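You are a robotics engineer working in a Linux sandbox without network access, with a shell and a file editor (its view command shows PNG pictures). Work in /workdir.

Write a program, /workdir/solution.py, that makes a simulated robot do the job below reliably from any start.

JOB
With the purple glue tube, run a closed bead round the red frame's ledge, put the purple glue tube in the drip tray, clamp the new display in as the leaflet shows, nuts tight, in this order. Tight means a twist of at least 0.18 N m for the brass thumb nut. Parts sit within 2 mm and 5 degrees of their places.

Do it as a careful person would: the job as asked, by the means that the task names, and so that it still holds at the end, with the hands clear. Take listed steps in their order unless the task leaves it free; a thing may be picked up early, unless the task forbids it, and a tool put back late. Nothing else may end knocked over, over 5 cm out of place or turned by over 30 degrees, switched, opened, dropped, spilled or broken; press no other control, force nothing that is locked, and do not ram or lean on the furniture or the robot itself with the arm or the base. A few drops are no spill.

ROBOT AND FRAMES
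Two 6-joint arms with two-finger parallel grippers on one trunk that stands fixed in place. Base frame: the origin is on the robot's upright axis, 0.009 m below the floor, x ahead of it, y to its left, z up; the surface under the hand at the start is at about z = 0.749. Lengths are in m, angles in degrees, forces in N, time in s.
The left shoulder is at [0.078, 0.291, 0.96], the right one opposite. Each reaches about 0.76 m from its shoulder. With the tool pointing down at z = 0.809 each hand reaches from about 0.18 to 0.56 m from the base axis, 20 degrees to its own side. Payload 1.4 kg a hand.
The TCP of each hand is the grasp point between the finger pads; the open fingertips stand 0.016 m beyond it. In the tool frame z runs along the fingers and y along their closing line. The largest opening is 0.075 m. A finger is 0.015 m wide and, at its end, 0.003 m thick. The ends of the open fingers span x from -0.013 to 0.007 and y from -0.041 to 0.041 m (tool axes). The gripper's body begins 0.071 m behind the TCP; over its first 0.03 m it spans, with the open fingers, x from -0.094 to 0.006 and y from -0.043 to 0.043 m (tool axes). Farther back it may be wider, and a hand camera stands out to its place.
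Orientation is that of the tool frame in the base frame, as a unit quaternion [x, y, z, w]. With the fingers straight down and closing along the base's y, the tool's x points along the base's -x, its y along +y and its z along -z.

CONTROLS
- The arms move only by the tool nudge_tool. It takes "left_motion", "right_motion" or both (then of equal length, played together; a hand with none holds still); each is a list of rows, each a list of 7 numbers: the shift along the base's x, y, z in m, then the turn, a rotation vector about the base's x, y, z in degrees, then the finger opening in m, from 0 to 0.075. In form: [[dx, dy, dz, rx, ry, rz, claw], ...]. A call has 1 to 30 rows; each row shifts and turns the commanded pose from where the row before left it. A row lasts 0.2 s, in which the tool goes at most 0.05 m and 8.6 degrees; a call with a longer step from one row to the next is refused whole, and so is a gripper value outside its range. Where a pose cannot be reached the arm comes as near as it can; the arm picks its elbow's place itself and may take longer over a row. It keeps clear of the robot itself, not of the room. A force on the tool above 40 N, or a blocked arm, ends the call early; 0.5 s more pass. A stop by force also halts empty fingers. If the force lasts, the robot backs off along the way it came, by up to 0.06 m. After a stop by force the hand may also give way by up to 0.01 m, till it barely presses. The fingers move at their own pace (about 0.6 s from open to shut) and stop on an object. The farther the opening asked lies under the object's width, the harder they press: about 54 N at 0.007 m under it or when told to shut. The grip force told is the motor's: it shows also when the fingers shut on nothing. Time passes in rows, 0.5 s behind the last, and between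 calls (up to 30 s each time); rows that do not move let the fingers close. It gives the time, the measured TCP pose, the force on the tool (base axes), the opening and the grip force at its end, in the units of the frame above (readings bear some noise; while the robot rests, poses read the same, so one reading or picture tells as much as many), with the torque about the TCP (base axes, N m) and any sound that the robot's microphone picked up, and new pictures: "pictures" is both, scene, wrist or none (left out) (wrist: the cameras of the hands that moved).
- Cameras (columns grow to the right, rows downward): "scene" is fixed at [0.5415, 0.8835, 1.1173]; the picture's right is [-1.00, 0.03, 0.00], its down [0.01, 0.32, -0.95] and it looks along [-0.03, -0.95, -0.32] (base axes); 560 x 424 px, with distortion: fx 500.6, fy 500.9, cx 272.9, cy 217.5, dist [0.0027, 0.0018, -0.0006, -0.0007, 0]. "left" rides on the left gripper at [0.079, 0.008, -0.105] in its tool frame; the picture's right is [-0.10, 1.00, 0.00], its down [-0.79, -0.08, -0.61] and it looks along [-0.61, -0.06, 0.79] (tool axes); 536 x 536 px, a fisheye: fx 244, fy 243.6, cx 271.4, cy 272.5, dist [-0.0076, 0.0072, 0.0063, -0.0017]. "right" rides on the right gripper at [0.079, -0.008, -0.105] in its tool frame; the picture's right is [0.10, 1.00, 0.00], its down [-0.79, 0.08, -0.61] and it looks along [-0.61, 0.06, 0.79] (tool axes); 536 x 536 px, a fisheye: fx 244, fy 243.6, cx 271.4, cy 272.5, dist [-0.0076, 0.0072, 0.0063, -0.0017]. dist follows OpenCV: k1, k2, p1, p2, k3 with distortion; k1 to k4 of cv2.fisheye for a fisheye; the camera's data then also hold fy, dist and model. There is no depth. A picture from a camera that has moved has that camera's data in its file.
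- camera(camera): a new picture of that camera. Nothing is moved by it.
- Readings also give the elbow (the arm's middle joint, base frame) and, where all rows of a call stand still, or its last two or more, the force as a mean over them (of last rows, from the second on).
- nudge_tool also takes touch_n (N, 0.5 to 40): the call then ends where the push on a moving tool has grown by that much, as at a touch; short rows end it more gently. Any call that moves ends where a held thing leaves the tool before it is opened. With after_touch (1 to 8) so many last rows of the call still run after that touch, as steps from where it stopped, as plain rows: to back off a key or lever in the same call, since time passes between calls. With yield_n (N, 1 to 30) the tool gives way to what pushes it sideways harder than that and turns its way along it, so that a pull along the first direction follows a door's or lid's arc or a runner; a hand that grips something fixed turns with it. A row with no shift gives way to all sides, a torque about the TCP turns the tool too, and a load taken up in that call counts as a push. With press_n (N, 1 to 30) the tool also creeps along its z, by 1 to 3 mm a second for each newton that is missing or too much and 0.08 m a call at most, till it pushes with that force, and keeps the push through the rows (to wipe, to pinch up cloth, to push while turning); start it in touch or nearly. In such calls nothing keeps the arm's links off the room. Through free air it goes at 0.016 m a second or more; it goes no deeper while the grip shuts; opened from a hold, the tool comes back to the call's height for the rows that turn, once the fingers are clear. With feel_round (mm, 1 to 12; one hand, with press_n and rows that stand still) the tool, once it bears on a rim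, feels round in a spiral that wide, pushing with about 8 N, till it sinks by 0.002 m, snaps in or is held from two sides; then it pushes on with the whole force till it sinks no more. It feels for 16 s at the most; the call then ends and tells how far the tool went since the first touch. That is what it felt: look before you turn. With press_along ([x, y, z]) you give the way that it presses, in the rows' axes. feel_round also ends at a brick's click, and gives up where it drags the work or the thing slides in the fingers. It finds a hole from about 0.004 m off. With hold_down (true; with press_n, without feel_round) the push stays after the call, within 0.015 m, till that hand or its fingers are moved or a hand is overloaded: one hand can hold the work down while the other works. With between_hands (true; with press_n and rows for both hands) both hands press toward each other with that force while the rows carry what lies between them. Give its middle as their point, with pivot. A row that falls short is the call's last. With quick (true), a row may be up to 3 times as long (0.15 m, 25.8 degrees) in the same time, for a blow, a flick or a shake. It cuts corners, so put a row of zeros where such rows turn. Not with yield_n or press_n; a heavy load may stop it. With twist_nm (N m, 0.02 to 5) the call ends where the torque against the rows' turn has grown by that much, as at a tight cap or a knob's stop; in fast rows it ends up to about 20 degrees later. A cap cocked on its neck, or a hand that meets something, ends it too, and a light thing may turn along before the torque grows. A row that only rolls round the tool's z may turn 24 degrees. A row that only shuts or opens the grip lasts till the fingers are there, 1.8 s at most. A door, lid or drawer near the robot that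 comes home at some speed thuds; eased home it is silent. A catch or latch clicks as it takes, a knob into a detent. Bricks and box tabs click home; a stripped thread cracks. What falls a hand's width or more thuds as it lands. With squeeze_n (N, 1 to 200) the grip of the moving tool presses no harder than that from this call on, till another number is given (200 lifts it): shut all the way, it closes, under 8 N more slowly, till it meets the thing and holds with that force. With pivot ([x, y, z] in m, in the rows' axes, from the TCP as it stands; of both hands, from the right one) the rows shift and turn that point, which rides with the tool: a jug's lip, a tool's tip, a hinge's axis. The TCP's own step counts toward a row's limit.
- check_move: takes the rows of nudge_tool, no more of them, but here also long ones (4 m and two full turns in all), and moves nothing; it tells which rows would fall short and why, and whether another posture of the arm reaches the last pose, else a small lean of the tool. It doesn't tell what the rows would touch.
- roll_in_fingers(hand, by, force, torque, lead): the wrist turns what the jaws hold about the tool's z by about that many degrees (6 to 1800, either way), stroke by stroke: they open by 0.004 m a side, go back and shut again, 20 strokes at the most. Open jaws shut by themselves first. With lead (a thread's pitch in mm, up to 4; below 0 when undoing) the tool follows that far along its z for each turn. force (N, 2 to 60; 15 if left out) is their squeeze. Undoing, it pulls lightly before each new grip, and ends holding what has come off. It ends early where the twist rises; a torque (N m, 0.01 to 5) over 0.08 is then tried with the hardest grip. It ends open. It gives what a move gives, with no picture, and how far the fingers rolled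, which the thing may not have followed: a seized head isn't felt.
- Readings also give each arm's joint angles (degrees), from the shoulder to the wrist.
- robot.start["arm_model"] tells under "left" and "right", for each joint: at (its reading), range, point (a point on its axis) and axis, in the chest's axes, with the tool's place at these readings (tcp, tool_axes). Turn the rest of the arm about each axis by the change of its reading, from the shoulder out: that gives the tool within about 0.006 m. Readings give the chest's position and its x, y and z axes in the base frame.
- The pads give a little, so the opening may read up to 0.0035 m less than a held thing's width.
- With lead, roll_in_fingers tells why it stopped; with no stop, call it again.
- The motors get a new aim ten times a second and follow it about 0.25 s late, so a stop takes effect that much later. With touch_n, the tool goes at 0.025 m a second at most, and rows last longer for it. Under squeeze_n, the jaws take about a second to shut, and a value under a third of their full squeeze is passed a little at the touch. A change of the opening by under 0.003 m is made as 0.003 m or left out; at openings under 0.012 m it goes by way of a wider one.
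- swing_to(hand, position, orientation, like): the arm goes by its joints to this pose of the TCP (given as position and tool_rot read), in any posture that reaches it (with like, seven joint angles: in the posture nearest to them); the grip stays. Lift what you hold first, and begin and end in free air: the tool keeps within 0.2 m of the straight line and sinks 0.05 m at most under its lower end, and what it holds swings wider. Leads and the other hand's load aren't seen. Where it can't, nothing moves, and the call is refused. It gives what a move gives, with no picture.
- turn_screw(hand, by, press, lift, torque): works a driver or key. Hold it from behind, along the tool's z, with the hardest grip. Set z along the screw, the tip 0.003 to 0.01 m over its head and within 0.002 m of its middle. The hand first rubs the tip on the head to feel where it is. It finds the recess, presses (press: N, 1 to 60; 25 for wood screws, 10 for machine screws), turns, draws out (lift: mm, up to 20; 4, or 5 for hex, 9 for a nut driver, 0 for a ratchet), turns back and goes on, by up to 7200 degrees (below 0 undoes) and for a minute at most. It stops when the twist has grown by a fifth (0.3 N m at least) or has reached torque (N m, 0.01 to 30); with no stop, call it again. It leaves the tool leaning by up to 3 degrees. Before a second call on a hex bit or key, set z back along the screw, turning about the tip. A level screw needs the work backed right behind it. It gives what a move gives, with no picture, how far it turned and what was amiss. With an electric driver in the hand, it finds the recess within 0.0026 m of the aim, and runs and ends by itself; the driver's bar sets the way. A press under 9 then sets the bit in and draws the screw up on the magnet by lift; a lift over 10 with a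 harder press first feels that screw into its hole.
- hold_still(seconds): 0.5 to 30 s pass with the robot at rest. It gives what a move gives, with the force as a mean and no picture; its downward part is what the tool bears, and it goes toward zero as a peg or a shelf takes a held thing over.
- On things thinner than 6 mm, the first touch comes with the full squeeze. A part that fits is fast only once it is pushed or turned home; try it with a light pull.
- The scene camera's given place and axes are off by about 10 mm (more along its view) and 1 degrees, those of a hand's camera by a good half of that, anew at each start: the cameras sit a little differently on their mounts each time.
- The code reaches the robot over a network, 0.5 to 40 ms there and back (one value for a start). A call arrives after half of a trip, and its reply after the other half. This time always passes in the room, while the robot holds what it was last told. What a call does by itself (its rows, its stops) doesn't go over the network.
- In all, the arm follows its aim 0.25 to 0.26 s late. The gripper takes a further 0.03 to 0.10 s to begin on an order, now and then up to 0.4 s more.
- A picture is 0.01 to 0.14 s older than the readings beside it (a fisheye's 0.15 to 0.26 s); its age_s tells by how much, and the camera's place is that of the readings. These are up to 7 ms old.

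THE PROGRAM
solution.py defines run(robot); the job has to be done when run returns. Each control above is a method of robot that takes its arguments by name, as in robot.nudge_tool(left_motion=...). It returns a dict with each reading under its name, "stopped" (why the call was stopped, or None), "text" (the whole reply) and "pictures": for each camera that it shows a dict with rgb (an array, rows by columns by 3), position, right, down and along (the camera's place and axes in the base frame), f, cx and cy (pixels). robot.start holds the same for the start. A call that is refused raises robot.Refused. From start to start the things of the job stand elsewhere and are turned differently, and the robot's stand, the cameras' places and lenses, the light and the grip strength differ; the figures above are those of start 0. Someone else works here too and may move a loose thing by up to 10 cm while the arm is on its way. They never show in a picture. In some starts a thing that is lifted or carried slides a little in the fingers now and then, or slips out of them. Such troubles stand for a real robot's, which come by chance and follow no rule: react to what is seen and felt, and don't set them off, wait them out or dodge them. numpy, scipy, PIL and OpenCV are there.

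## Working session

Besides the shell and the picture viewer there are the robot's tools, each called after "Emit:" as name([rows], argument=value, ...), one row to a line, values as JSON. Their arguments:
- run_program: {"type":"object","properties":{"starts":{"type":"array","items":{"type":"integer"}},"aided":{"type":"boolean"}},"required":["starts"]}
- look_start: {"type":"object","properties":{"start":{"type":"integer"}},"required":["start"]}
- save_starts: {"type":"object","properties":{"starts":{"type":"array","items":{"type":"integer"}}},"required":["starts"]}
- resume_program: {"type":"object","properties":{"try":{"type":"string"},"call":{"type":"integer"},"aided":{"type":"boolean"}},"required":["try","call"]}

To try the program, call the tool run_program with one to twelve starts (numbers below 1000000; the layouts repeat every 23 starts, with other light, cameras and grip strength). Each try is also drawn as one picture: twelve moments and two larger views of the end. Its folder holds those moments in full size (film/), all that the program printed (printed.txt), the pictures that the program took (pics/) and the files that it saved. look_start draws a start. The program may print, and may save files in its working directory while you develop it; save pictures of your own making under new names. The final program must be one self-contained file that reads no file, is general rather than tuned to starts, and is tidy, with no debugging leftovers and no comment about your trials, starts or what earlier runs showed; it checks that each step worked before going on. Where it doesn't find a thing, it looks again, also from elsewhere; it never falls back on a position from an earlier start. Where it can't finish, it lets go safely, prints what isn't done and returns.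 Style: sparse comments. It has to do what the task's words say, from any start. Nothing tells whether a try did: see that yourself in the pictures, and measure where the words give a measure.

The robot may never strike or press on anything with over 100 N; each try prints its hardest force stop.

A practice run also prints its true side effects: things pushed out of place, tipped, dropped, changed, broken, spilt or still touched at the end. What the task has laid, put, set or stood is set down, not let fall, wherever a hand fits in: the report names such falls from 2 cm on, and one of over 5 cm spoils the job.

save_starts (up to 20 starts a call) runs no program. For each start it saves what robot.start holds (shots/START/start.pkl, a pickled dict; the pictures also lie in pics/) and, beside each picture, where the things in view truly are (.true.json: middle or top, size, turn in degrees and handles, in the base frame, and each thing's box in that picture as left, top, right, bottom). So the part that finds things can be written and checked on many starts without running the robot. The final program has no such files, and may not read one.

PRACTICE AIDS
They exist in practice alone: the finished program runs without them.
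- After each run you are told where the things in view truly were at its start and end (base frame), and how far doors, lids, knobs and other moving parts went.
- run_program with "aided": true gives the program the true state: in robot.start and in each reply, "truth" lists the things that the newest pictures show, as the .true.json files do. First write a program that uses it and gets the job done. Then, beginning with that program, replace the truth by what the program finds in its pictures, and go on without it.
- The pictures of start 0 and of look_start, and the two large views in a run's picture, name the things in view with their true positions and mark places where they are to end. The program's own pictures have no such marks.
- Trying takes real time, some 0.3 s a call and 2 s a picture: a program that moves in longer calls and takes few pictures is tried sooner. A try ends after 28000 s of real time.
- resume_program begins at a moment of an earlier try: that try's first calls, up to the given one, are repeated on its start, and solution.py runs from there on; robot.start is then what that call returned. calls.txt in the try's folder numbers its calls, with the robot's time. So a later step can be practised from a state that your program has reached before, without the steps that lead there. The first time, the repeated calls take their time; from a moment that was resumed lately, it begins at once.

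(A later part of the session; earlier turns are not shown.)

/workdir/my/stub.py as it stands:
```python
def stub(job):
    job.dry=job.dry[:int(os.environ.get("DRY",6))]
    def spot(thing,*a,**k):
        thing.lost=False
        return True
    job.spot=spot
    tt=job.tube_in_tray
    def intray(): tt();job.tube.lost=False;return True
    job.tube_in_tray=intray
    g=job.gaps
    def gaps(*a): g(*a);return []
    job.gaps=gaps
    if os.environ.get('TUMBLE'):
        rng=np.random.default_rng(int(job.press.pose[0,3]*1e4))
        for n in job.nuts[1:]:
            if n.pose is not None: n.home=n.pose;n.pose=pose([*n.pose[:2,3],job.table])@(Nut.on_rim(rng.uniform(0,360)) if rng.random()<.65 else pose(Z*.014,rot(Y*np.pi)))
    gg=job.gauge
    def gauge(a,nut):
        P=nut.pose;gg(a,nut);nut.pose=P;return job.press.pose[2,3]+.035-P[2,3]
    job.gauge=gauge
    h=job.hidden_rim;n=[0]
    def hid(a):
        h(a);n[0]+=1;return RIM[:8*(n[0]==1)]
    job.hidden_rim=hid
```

```bash
cd /workdir && cat src/job.py
```

```text
# ------------------------------------------------------------------ the job

BEAD, LEDGE = (loop(rounded(0.03205, 0.0744, LEDGE_Z, 0.0055), LIGHT, spacing=spacing) for spacing in (0.0049, 0.001))


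class Job(Handler):
    TRIES = 8
    NOZZLE_GAP = 0.0019
    STRIDE = 7.5
    PITCH = 0.001
    # The twist beyond the wrist's own drag, for a weak and for a strong grip.
    TIGHT = 0.24, 0.28

    def __init__(self, robot):
        super().__init__(robot)
        self.pressure, self.laps = 25, 0
        self.dry = list(range(len(BEAD)))

    def clear_press(self):
        """Move away the nuts that will be hard to get at once the plate is on."""
        for nut in (nut for nut in self.nuts if nut.pose is not None):
            def use(_, grasp):
                return self.brushing(nut, grasp)

            if nut.lost:
                self.search(nut)
            _, arm, grasp = self.choose(self.holds(nut), use)
            if nut.in_hand or arm and use(arm, grasp) > 7:
                self.shunt(nut, use, np.inf)

    def over_ledge(self, station, yaw, height):
        """The tube's pose at a station of the bead, leaning away from the studs."""
        at = BEAD["at"][station]
        return self.press.pose @ self.frame @ pose(at + Z * height, rot(-Y * at[0] * 3.2) @ rot(Z * yaw))

    def gluing_yaw(self, arm, grasp):
        return min(((max(self.cost(arm, self.over_ledge(k, yaw, 0) @ grasp, 0.02, self.tube) for k in range(0, len(BEAD), 11)), yaw)
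                    for yaw in rad(np.arange(0, 360, 20))), key=first)

    def take_tube(self):
        arm = self.pick(self.tube, lambda arm, grasp: self.gluing_yaw(arm, grasp)[0] + 40 * norm(self.tray.centre - arm.chain.foot))
        if Tube.standing(self.tube.home):
            self.stand.pose, self.stand.lost = pose([*apply(self.tube.home, Z * 0.04)[:2], self.table]), False
        return arm

    def run_bead(self):
        arm = self.take_tube()
        if self.dry:
            self.glue(arm)
        self.stand_aside(arm)
        self.dry = self.gaps(self.overview(self.other(arm)), min(0.58 + 0.08 * self.laps, 0.85))
        if len(self.dry) > len(BEAD) / 3:
            self.pressure = min(self.pressure + 4, 33)
        if self.dry:
            raise Setback("the bead of glue is not closed")

    def glue(self, arm):
        tube = self.tube
        yaw = self.gluing_yaw(arm, inv(tube.hold))[1]

        def tool(station, height=0.0):
            return self.over_ledge(station, yaw, height) @ inv(tube.hold)

        self.travel(arm, tool(self.dry[0], 0.055))
        descent = [0.04, 0.008]
        while self.dry:
            stretch = [station for station in self.dry if station < self.dry[0] + 15]
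            self.watch(arm, apply(self.in_frame(0.014), BEAD["at"][stretch].mean(0)), 0.2, 35, [arm.reach(tool(k)) for k in stretch])
            self.measure(arm)
            while descent:
                arm.glide(tool(self.dry[0], descent.pop(0)))
            for station in stretch:
                self.dose(arm, station, yaw)
                self.dry.pop(0)
            if self.dry and self.dry[0] > stretch[-1] + 3:
                self.rise(arm, 0.04)
                return self.glue(arm)
        self.laps += 1
        self.rise(arm, 0.05)

    def stand_aside(self, arm):
        """Swing the tube away from the press, so that the other hand can look at the bead."""
        foot, above = arm.chain.foot, apply(self.press.pose, Z * 0.13)
        start = moved(arm.tool, Z * (above[2] - 0.05 - self.tube.pose[2, 3]))
        inward = unit((foot - start[:3, 3]) * [1, 1, 0])

        def dislike(T):
            cost = self.cost(arm, T, 0.02, self.tube)
            return cost if cost == np.inf else cost + 200 * abs(norm(balls(arm, arm.solve(T))[4:, :3] - above, axis=1).min() - 0.19)

        self.travel(arm, min((pose(foot, rot(Z * rad(swing) * np.sign(foot[1]))) @ pose(-foot) @ moved(start, pull * inward)
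                              for swing in range(0, 41, 8) for pull in (0, 0.05, 0.1, 0.15)), key=dislike))

    def skim(self, arm, station, yaw):
        """Carry the nozzle along above the ledge."""
        here = norm(apply(self.press.pose @ self.frame, BEAD["at"]) - self.tube.pose[:3, 3], axis=1).argmin()
        self.close_in(arm, self.over_ledge(here, yaw, 0), 0.014)
        way = np.linspace(here, here + wrap(station - here, len(BEAD)), 12).round().astype(int) % len(BEAD)
        for stations in (way[:1], dict.fromkeys(way)):
            arm.trace([arm.reach(self.over_ledge(k, yaw, 0.01) @ inv(self.tube.hold)) for k in stations], speed=0.3)

    def dose(self, arm, station, yaw):
        goal = functools.partial(self.over_ledge, station, yaw, self.NOZZLE_GAP)
        if norm(gap(self.tube.pose, goal())[:3] * [1, 1, 3]) > 0.009:
            self.skim(arm, station, yaw)
            self.measure(arm)
        self.align(arm, goal, (*(1.8 - 0.9 * abs(self.press.pose[:2, :3] @ BEAD["out"][station])), 0.8, 2, 2, 4))
        arm.grip(0, 2, squeeze_n=self.pressure)
        DEV.say("dose", station, arm.reply[arm.side + "_finger_force"], arm.opening)  #DEV
        arm.grip(0, 1, squeeze_n=self.tube.squeeze)

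    def overview(self, arm):
        """Two close pictures of the whole frame, from either side."""
        views, shown = [], apply(self.press.pose, rounded(0.045, 0.09, 0.007))
        for side in unit(np.array([[0.42, 0.15, 1], [-0.48, 0.05, 1]])) @ self.press.pose[:3, :3].T:
            self.vantage(arm, apply(self.press.pose, Z * 0.013), shown, 0.14, lambda back: 20 * norm(back - side) ** 2)
            views.append(self.unloaded(self.anchor(arm)).without(self.press.pose, STUDS[:, None] + PIN))
        if not all(view.anchored for view in views):
            raise Setback("the press cannot be made out")
        self.follow_frame(views)
        return views

    def gaps(self, views, palest):
        """The stations near which the pale ledge still shows instead of black glue."""
        nearness, paleness = np.zeros(len(LEDGE)), np.ones(len(LEDGE))
        inward = LEDGE["at"] - np.multiply.outer([-0.1, 0.3, 0.7, 2.5, 3.1, 3.7], LEDGE["out"]) * MM
        for view in views:
            view = view.within(self.in_frame(0))
            uv, sight = view.pixel(inward), view.pose[:3, 3] - LEDGE["at"]
            light = ndimage.uniform_filter1d(view.sample(view.rgb, uv) @ LIGHT, 3, mode="wrap")
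            floor = ndimage.median_filter(light[3:].max(0), 31, mode="wrap")
            near = ndimage.minimum_filter(view.sees(uv).all(0), 7, mode="wrap") * sharpness(view, inward[0])
            near[(sight * LEDGE["out"]).sum(1) > 0.7 * sight[:, 2]] /= 4
            paleness = np.where(near > nearness, light[:3].min(0) / (floor + 1), paleness)
            nearness = np.maximum(near, nearness)
        print("paleness", np.percentile(paleness, [10, 50, 90, 99, 100]) * 100, paleness.argmax(), "near", np.percentile(nearness, [0, 10, 50])); np.save("pale", [paleness, nearness])  #DEV
        return np.flatnonzero((cdist(BEAD["at"], LEDGE["at"][paleness > palest]) < 0.003).any(1)).tolist()

    def lying_in_tray(self, arm):
        tube, options = self.tube, []
        body = np.concatenate(TUBE_SOLIDS)
        for heading, pitch, roll in itertools.product((-98, -90, -82, 82, 90, 98), (6, 14, 22), range(0, 360, 15)):
            axes = rot(Z * rad(heading)) @ rot(X * rad(90 - pitch)) @ rot(Z * rad(roll))
            points = body @ axes.T
            lying = pose(-(points.min(0) + points.max(0)) / 2 * [1, 1, 0] + Z * (0.006 - points[:, 2].min()), axes)
            fall = apply(lying, Z * 0.076)[2] - 0.015
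            edgewise = math.asin(axes[2, 0])
            for x in (-0.012, 0, 0.012):
                T = moved(lying, (x, -0.011 * edgewise * np.sign(axes[1, 0]), 0))
                tool = self.tray.pose @ T @ inv(tube.hold)
                if tool[2, 2] < 0 and arm.solve(moved(tool, Z * 0.04)) is not None:
                    cost = self.cost(arm, tool, 0.035, tube) + (fall / 0.012) ** 4 + 60 * abs(x) + (edgewise / 1.1) ** 6 + abs(abs(heading) - 90) / 10
                    options.append((cost, T))
        cost, T = min(options, key=first, default=(np.inf, None))
        if cost == np.inf:
            raise Setback("the drip tray is out of reach")
        print(f"tray cost {cost:.1f}", T[:3, 3] / MM, deg(arm.solve(self.tray.pose @ T @ inv(tube.hold))).round())  #DEV
        return T

    def tube_in_tray(self):
        tube, tray = self.tube, self.tray
        views = self.glances(tube.hand, tray.centre, 0.08, 2)
        for some in (views, views[:1], views[1:]):
            for T in purple_patches(some, around(tray.centre, 0.13) + Z * (tray.pose[2, 3] + 0.027)):
                DEV.say("patch", (inv(tray.pose) @ T)[[0, 1, 1], [3, 3, 1]] * [1000, 1000, 57])  #DEV
                if (abs((inv(tray.pose) @ T)[[0, 1, 1], [3, 3, 1]]) < [0.045, 0.028, 0.52]).all():
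                    tube.pose = T @ pose((0, 0.076, -0.012), rot(X * np.pi / 2))
                    return True
        tube.lost = True
        return False

    def lay_tube(self):
        tube, tray = self.tube, self.tray
        if tray.lost:
            self.search(tray)
        if not tube.in_hand and self.tube_in_tray():
            return
        arm = self.pick(tube, lambda arm, grasp: 40 * norm(tray.centre - arm.chain.foot))
        self.park(self.other(arm))
        lying = self.lying_in_tray(arm)
        self.travel(arm, moved(tray.pose @ lying, Z * 0.04) @ inv(tube.hold))
        self.refit(tray, [self.unloaded(self.look(arm))], (5, 5, 1.5, 0.3, 0.3, 3))
        arm.glide(moved(tray.pose @ lying, Z * 0.005) @ inv(tube.hold), 0.03)
        arm.settle(tray.pose @ lying @ inv(tube.hold), within=(3, 3, 1.5, 2, 2, 2), tries=5)
        self.release(arm, 0.04, 0.045)
        if not self.tube_in_tray():
            raise Setback("the glue tube is not lying in the drip tray")

    def in_frame(self, height):
        return self.press.pose @ self.frame @ pose(Z * height)

    def seat_display(self):
        display = self.display
        if display.lost:
            self.search(display)
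        if any(arm.load for arm in self.arms) or not display.near(self.in_frame(0.005), (5, 5, 4, 4, 6, 3)):
            self.fitted = []
            arm, _ = self.bring(display, self.in_frame(0.01))
            tips = apply(inv(display.hold), hand_points(0.07))[:, 2].min()
            self.align(arm, lambda: self.in_frame(0.009 - min(tips, 0)), (0.45, 0.5, 0.8, 0.6, 1, 0.3))
            self.release(arm)
        self.fitted, arm = [display], display.hand
        self.park(self.other(arm))
        for stroke in (0.009, 0.014, 0.02, 0.02):
            hidden = self.hidden_rim(arm)
            if not len(hidden):
                return
            self.rub(arm, -stroke * self.press.pose[:3, :3] @ unit(hidden["out"].mean(0)))
        raise Setback("the display does not lie flush in the frame")

    def hidden_rim(self, arm):
        """Where the display rides up on the frame, it hides a stretch of the red rim from a camera across from it."""
        views, amounts, across = self.overview(arm), [], []
        self.display.pose = self.in_frame(0.005)
        self.refit(self.display, views, (4, 4, 1, 0.3, 0.3, 2))
        points = apply(self.in_frame(0), RIM["at"] + np.multiply.outer(np.arange(-3.5, 3.6, 0.25), RIM["out"]) * MM)
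        grey = apply(self.in_frame(0), RIM["at"] + 0.012 * RIM["out"])
        for view in views:
            colour = view.sample(view.rgb, view.pixel(points))
            colour /= np.median(view.sample(view.rgb, view.pixel(grey)), 0) + 1
            amounts.append(np.maximum(colour[..., 0] - 1.15 * colour[..., 1:].mean(2), 0).sum(0))
            sight = RIM["at"] - apply(inv(self.press.pose), view.pose[:3, 3])
            slope = (sight * RIM["out"]).sum(1) / -sight[:, 2]
            across.append(view.sees(view.pixel(points)).all(0) & (slope > 0.2) & (slope < 0.9))
        amounts, across = np.array(amounts), np.array(across)
        if not across.any():
            raise Setback("the frame's rim cannot be made out")
        hidden = (across & (amounts < 0.16 * np.percentile(amounts[across], 80))).any(0)
        print("rim", across.any(0).sum(), np.percentile(amounts[across], [0, 3, 10, 50, 80]), np.flatnonzero(hidden), apply(inv(self.press.pose), [v.pose[:3, 3] for v in views]).ravel() / MM)  #DEV
        return RIM[ndimage.uniform_filter(hidden * 1.0, 21, mode="wrap") > 0.6]

    def rub(self, arm, stroke):
        """Slide the display a little with the fingertips."""
        touch = self.in_frame(0.01) @ inv(self.display.hold)
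        arm.claw = 0
        self.travel(arm, moved(touch, Z * 0.012))
        self.anchor(arm)
        arm.glide(moved(touch, -Z * 0.006), 0.02, free=False)
        arm.trace([arm.reach(moved(touch, stroke - Z * 0.006))], free=False, rest=3)
        self.rise(arm, 0.03)
        arm.claw = OPEN

    def lay_pad(self):
        place = between(self.press.pose, self.press.pose @ self.frame, 0.5)
        arm, goal = self.bring(self.pad, moved(place, Z * 0.0095))
        self.align(arm, lambda: goal, (0.5, 0.5, 0.8, 0.8, 1.2, 0.7))
        self.release(arm)
        self.check(self.pad, moved(goal, -Z * 0.002), (1.1, 1.1, 2, 3, 4, 2))
        self.fitted.append(self.pad)

    def thread(self, arm, over, stride, within):
        """Lower a held thing past where it can catch on the studs, trying a little aside where it does."""
        thing = arm.load
        near = unit((apply(arm.tool, arm.mount[:3, 3]) - over[:3, 3]) * [1, 1, 0])
        side = np.cross(Z, near)
        for offset in (0, near, 0, side, -side, 1.6 * near, -near):
            goal = moved(over, stride * offset)
            self.align(arm, lambda: goal, within)
            arm.ease(moved(goal, -Z * 0.0075) @ inv(thing.hold), thing.hold[:3, 3], within, 0.0026, False)
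            self.measure(arm)
            print("thread", gap(over, thing.pose)[:3] / MM)  #DEV
            if apply(inv(over) @ thing.pose, thing.holes)[:, 2].max() < -0.0045 and norm(gap(over, thing.pose)[:2]) < 0.005:
                return
            arm.settle(moved(arm.tool, Z * gap(thing.pose, over)[2]), tries=3, free=False)
        raise Setback(f"the {thing.name} catches on a stud")

    def lower_plate(self):
        arm, over = self.bring(self.plate, moved(self.press.pose, Z * 0.038))
        self.thread(arm, over, 0.0008, (0.45, 0.45, 1, 0.7, 0.7, 0.3))
        self.thread(arm, moved(over, -Z * 0.016), 0.0013, (0.7, 0.7, 1, 0.7, 0.7, 0.3))
        self.release(arm)
        self.check(self.plate, moved(over, Z * (Plate.SEAT - 0.038)), (2.2, 2.2, 1.6, 1.2, 1.5, 2))
        self.fitted.append(self.plate)

    def uncover_pad(self):
        plate = self.plate
        if plate.lost:
            self.search(plate)
        if plate.in_hand or plate.distance([self.press.centre]) < 0.04:
            self.put_back(self.pick(plate, lambda arm, grasp: self.cost(arm, plate.home @ grasp, plate.gape, plate)))

    def centred(self):
        """Whether pad and plate both lie in the middle of the press."""
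        middle = self.press.centre
        views = self.overview(min(self.arms, key=lambda arm: norm(arm.chain.foot - middle)))
        for kind, thing in ((CoveredPad, self.pad), (Plate, self.plate)):
            ideal = kind(moved(level(thing.pose), (middle - thing.centre) * [1, 1, 0]))
            fit = ideal.refound(views, (3, 3, 0.3, 0.1, 0.1, 3))
            DEV.tell(self, "centred", ideal, fit)  #DEV
            if not fit.good or not ideal.near(fit.pose, (2, 2, 2, 3, 3, 3)):
                return False
        return True

    def fit_plate(self):
        if self.pad not in self.fitted:
            self.uncover_pad()
            self.lay_pad()
        if self.plate not in self.fitted:
            self.lower_plate()
        if not self.centred():
            self.fitted = [self.display]
            raise Setback("the rubber pad has shifted under the plate")

    def next_nut(self, tops):
        """The nut for the first of the bare studs, when all are shared out as handily as can be."""
        def effort(nut, holds, turn):
            distance = norm(nut.centre - tops[turn][:3, 3])
            if turn == 0 and (nut.in_hand or distance < 0.04):
                return -100 * (1 + nut.in_hand)
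            cost = self.choose(holds, self.fitting(nut, tops[turn]))[0]
            beside_plate = self.plate.distance([nut.centre]) < 0.02
            return (cost if cost < self.AWKWARD else 7) + 5 * distance - 2 * turn * beside_plate

        loose = [nut for nut in self.nuts if nut.stud is None]
        for nut in loose:
            if nut.lost:
                self.search(nut)
        efforts = [[effort(nut, holds, turn) for turn in range(len(tops))] for nut, holds in zip(loose, map(self.holds, loose))]
        return loose[linear_sum_assignment(efforts)[1].argmin()]

    def start_nut(self, k):
        tops = [self.press.pose @ pose(stud + Z * 0.0025) for stud in STUDS[k:]]
        nut = self.next_nut(tops)
        arm, over = self.bring(nut, tops[0])
        self.thread(arm, over, 0.0013, (0.5, 0.5, 0.8, 1.5, 1.5, 5))
        self.release(arm, 0.025)
        self.check(nut, moved(over, -Z * 0.0085), (3, 3, 4, 15, 15, 360))
        nut.stud = k

    def stroke_poses(self, nut):
        """The arm and the longest clockwise sweep of tool poses round a nut."""
        options = []
        for arm, tilt in itertools.product(self.arms, (0, 10, 20, 30, 40)):
            sweep = [pinch(arm.bearing(nut.centre) + turn, rad(tilt), 0.005) for turn in rad(np.arange(112, -113, -self.STRIDE))]
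            costs = np.array([self.cost(arm, moved(T, nut.pose[:3, 3]), nut.gape, nut) for T in sweep])
            costs[[arm.solve(moved(T, nut.pose[:3, 3] + Z * 0.02)) is None for T in sweep]] = np.inf
            options += [(run.start - run.stop + tilt / 5 + 5 * costs[run].max(), arm, sweep[run]) for limit in (1.2, 4)
                        for run, in ndimage.find_objects(ndimage.label(costs < limit)[0]) if run.stop - run.start > 6]
        if not options:
            raise Setback("no hand can turn the thumb nut")
        _, arm, sweep = min(options, key=first)
        hasattr(nut, "said") or print("strokes", arm.side, len(sweep), deg(math.acos(-sweep[0][2, 2])).round()); nut.said = 1  #DEV
        return arm, sweep

    def gauge(self, arm, nut):
        """How far a nut has gone down its stud."""
        view, stud = self.anchor(arm), apply(self.press.pose, STUDS[nut.stud])
        fit = max((nut.match([view], pose(stud - Z * depth), (0.4, 0.4, 3, 0.1, 0.1, 0.01)) for depth in (0.006, 0.009, 0.012)),
                  key=counted)
        DEV.tell(self, "gauge", nut, fit)  #DEV
        if not fit.good:
            raise Setback("the thumb nut does not show on its stud")
        nut.pose = pose([*stud[:2], fit.pose[2, 3]])
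        return stud[2] - nut.pose[2, 3]

    def straddle(self, nut):
        arm, sweep = self.stroke_poses(nut)
        self.park(self.other(arm))
        arm.claw = nut.gape
        self.travel(arm, moved(sweep[0], nut.pose[:3, 3] + Z * 0.02))
        self.gauge(arm, nut)
        arm.glide(moved(sweep[0], nut.pose[:3, 3]), 0.03)
        return arm, sweep

    def seize(self, arm, nut, sweep, squeeze):
        """Grip a nut at the start of a sweep; gives the postures that turn it."""
        path = [arm.reach(moved(T, nut.pose[:3, 3])) for T in sweep]
        arm.settle(arm.place(path[0]), within=(2, 2, 1.5, 3, 3, 5), tries=4)
        arm.clasp(0, squeeze, nut.width + 0.001)
        if not nut.fills(arm.opening):
            raise Setback("the fingers missed the thumb nut")
        return path[1:]

    def run_down(self, k):
        """Turn a nut down till it is just clear of the plate, which one nut alone would lever up."""
        nut = next(nut for nut in self.nuts if nut.stud == k)
        arm, sweep = self.straddle(nut)
        lead = (len(sweep) - 1) * self.STRIDE / 360 * self.PITCH
        least = min(self.gauge(arm, nut) + nut.thread / 2, 0.008)
        while nut.thread > lead / 2:
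            path = self.seize(arm, nut, sweep, 15)
            arm.trace(path[:3], free=False, rest=2)
            nut.drags += (arm.twist(nut.centre),)
            arm.trace(path[3:], free=False, rest=2)
            print(f"  stroke {nut.stud} {nut.drags[-1] * 100:.0f} {arm.twist(nut.centre) * 100:.0f}")  #DEV
            arm.grip(nut.gape, 2)
            nut.pose, nut.thread = moved(nut.pose, -Z * lead), nut.thread - lead
            arch = np.interp(range(len(sweep)), [0, 1, len(sweep) - 3, len(sweep) - 1], [0.006, 0.012, 0.012, 0.002])
            arm.trace([arm.reach(moved(T, nut.pose[:3, 3] + Z * lift)) for T, lift in zip(sweep[::-1], arch)], rest=1)
        if self.gauge(arm, nut) < least:
            nut.thread = 2 * self.PITCH
            raise Setback("the thumb nut does not run down its stud")
        self.rise(arm, 0.03)
        self.fitted.append(nut)

    def wrench(self, nut):
        """Turn a nut till it is tight, for one sweep at most; tells whether it hardly gave."""
        arm, sweep = self.straddle(nut)
        twists = [0]
        for q in self.seize(arm, nut, sweep, 50):
            arm.trace([q], free=False, rest=2)
            twists.append(arm.twist(nut.centre) - np.clip(np.median(nut.drags), 0.04, 0.15))
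            if twists[-1] > np.clip(0.006 * arm.reply[arm.side + "_finger_force"], *self.TIGHT):
                break
        print(f"  stroke {nut.stud}", " ".join(f"{t * 100:.0f}" for t in twists[1:]), "F%.0f" % arm.reply[arm.side + "_finger_force"])  #DEV
        arm.grip(nut.gape, 2)
        self.rise(arm, 0.03)
        return len(twists) <= min(5, len(sweep) - 1)

    def tighten(self):
        """Go round the nuts crosswise till none of them gives any more."""
        firm = 0
        for nut in sorted(self.nuts, key=lambda nut: nut.stud) * 12:
            try:
                firm = firm + 1 if self.wrench(nut) else 0
            except Setback as why:
                self.recover(why)
                firm = min(firm, 1)
            if firm > len(self.nuts):
                return
        raise Setback("the thumb nuts do not come tight")

    def inspect(self):
        if not self.centred():
            raise Setback("the pad or the plate has shifted while the nuts went on")

    def steps(self):
        yield "finding the things", self.take_stock
        yield "room round the press", self.clear_press
        yield "the bead of glue", self.run_bead
        yield "the glue tube into the drip tray", self.lay_tube
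        yield "the display into the frame", self.seat_display
        yield "the rubber pad onto the display", self.lay_pad
        yield "the press plate over the studs", self.fit_plate
        for k in range(len(STUDS)):
            yield f"thumb nut {k + 1} onto its stud", functools.partial(self.start_nut, k)
            yield f"thumb nut {k + 1} down to the plate", functools.partial(self.run_down, k)
        yield "the thumb nuts tight", self.tighten
        yield "pad and plate in their places at the end", self.inspect

    def recover(self, why):
        print(f"Setback: {why}.")
        for arm in self.arms:
            with contextlib.suppress(Setback):
                if not arm.load and (arm.claw == 0 or arm.tool[2, 3] < self.table + 0.12):
                    self.release(arm, 0.04)

    def attempt(self, step):
        for _ in range(self.TRIES):
            try:
                step()
                return True
            except (Setback, ValueError, TypeError, IndexError, cv2.error) as why:
                isinstance(why, Setback) or DEV.say(__import__("traceback").format_exc())  #DEV
                self.recover(why)
        return False

    def put_back(self, arm):
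        thing = arm.load
        if thing:
            home = [] if thing is self.tube else [thing.home]
            for place in itertools.chain(home, self.resting_places(thing)):
                if self.cost(arm, place @ inv(thing.hold), thing.gape, thing) < np.inf:
                    return self.set_down(arm, place)

    def withdraw(self):
        """Set down what a hand still holds and take both hands clear."""
        if self.tube.in_hand:
            self.attempt(self.lay_tube)
        for action in (self.put_back, self.park):
            for arm in self.arms:
                self.attempt(functools.partial(action, arm))


def run(robot):
    job = Job(robot)
    undone = [name for name, _ in itertools.dropwhile(lambda step: job.attempt(step[1]), job.steps())]
    job.withdraw()
    print("Not done: " + "; ".join(undone) + "." if undone else "The job is done.")
```

```bash
cd /workdir && grep -n -B6 -A12 "def showing" solution.py; DRY=4 timeout 500 python my/smoke.py 0 2>&1 | tail -5
```

```text
1042-        shares = np.concatenate(shares)
1043-        return (shares < self.tinge).sum() <= 0.25 * len(shares)
1044-
1045-    def upright(self, T):
1046-        return level(T) if T[2, 2] > math.cos(rad(self.wobble)) else T
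1047-
1048:    def showing(self, T):
1049-        return self.edges
1050-
1051-    def match(self, views, guess, spread=None, reaches=(8, 4, 2), prior=None):
1052-        fit = Fit(views, self.showing(guess), guess, self.spread if spread is None else spread, reaches, prior)
1053-        close = min(norm(gap(view.pose, fit.pose)[:3]) for view in views) < 0.5
1054-        fit.good = close and fit.support > self.sure and fit.count > 15 and self.coloured(views, fit.pose)
1055-        return fit
1056-
1057-    def refound(self, views, spread):
1058-        shifts = *NEARBY, 0.005 * Z, -0.005 * Z
1059-        return max((self.match(views, moved(self.pose, shift), spread, prior=self.pose) for shift in shifts), key=counted)
1060-
--
1154-
1155-    @staticmethod
1156-    def edges(eye, above=0.0):
1157-        edges = np.concatenate([tube_outline(eye), tube_edges(eye)])
1158-        return edges[edges["at"][:, 2] > above]
1159-
1160:    def showing(self, T):
1161-        return functools.partial(self.edges, above=(0.1 * T[2, 2] - 0.044) * (self.standing(T) and not self.in_hand))
1162-
1163-    def seeds(self, views, ground, count):
1164-        """Upright or leaning in the stand, or lying once it has been in a hand."""
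1165-        leans = [0 * X, *(rot(Z * heading) @ X * lean for heading in rad(np.arange(0, 360, 30)) for lean in rad([14, 26]))]
1166-        seeds = [T @ pose(Z * 0.062 + 0.01 * np.cross(lean, Z), rot(lean)) @ pose(Z * (0.03 * norm(lean) - 0.05), rot(Z * yaw))
1167-                 for T in scan(views, stand_edges, ground, np.zeros(1), 2)
1168-                 for lean in (leans if self.hand else leans[:1]) for yaw in rad([0, 45, 90, 135])]
1169-        if not self.hand:
1170-            return seeds
1171-        flat = self.lying(0, 90, 0, 0.083)
1172-        ground, count = ground + Z * 0.016, count // 2
0 6 108 138 230 287 376 501 689 747 915 984 1187 1256 1424 1485 1497 cpu 52
```

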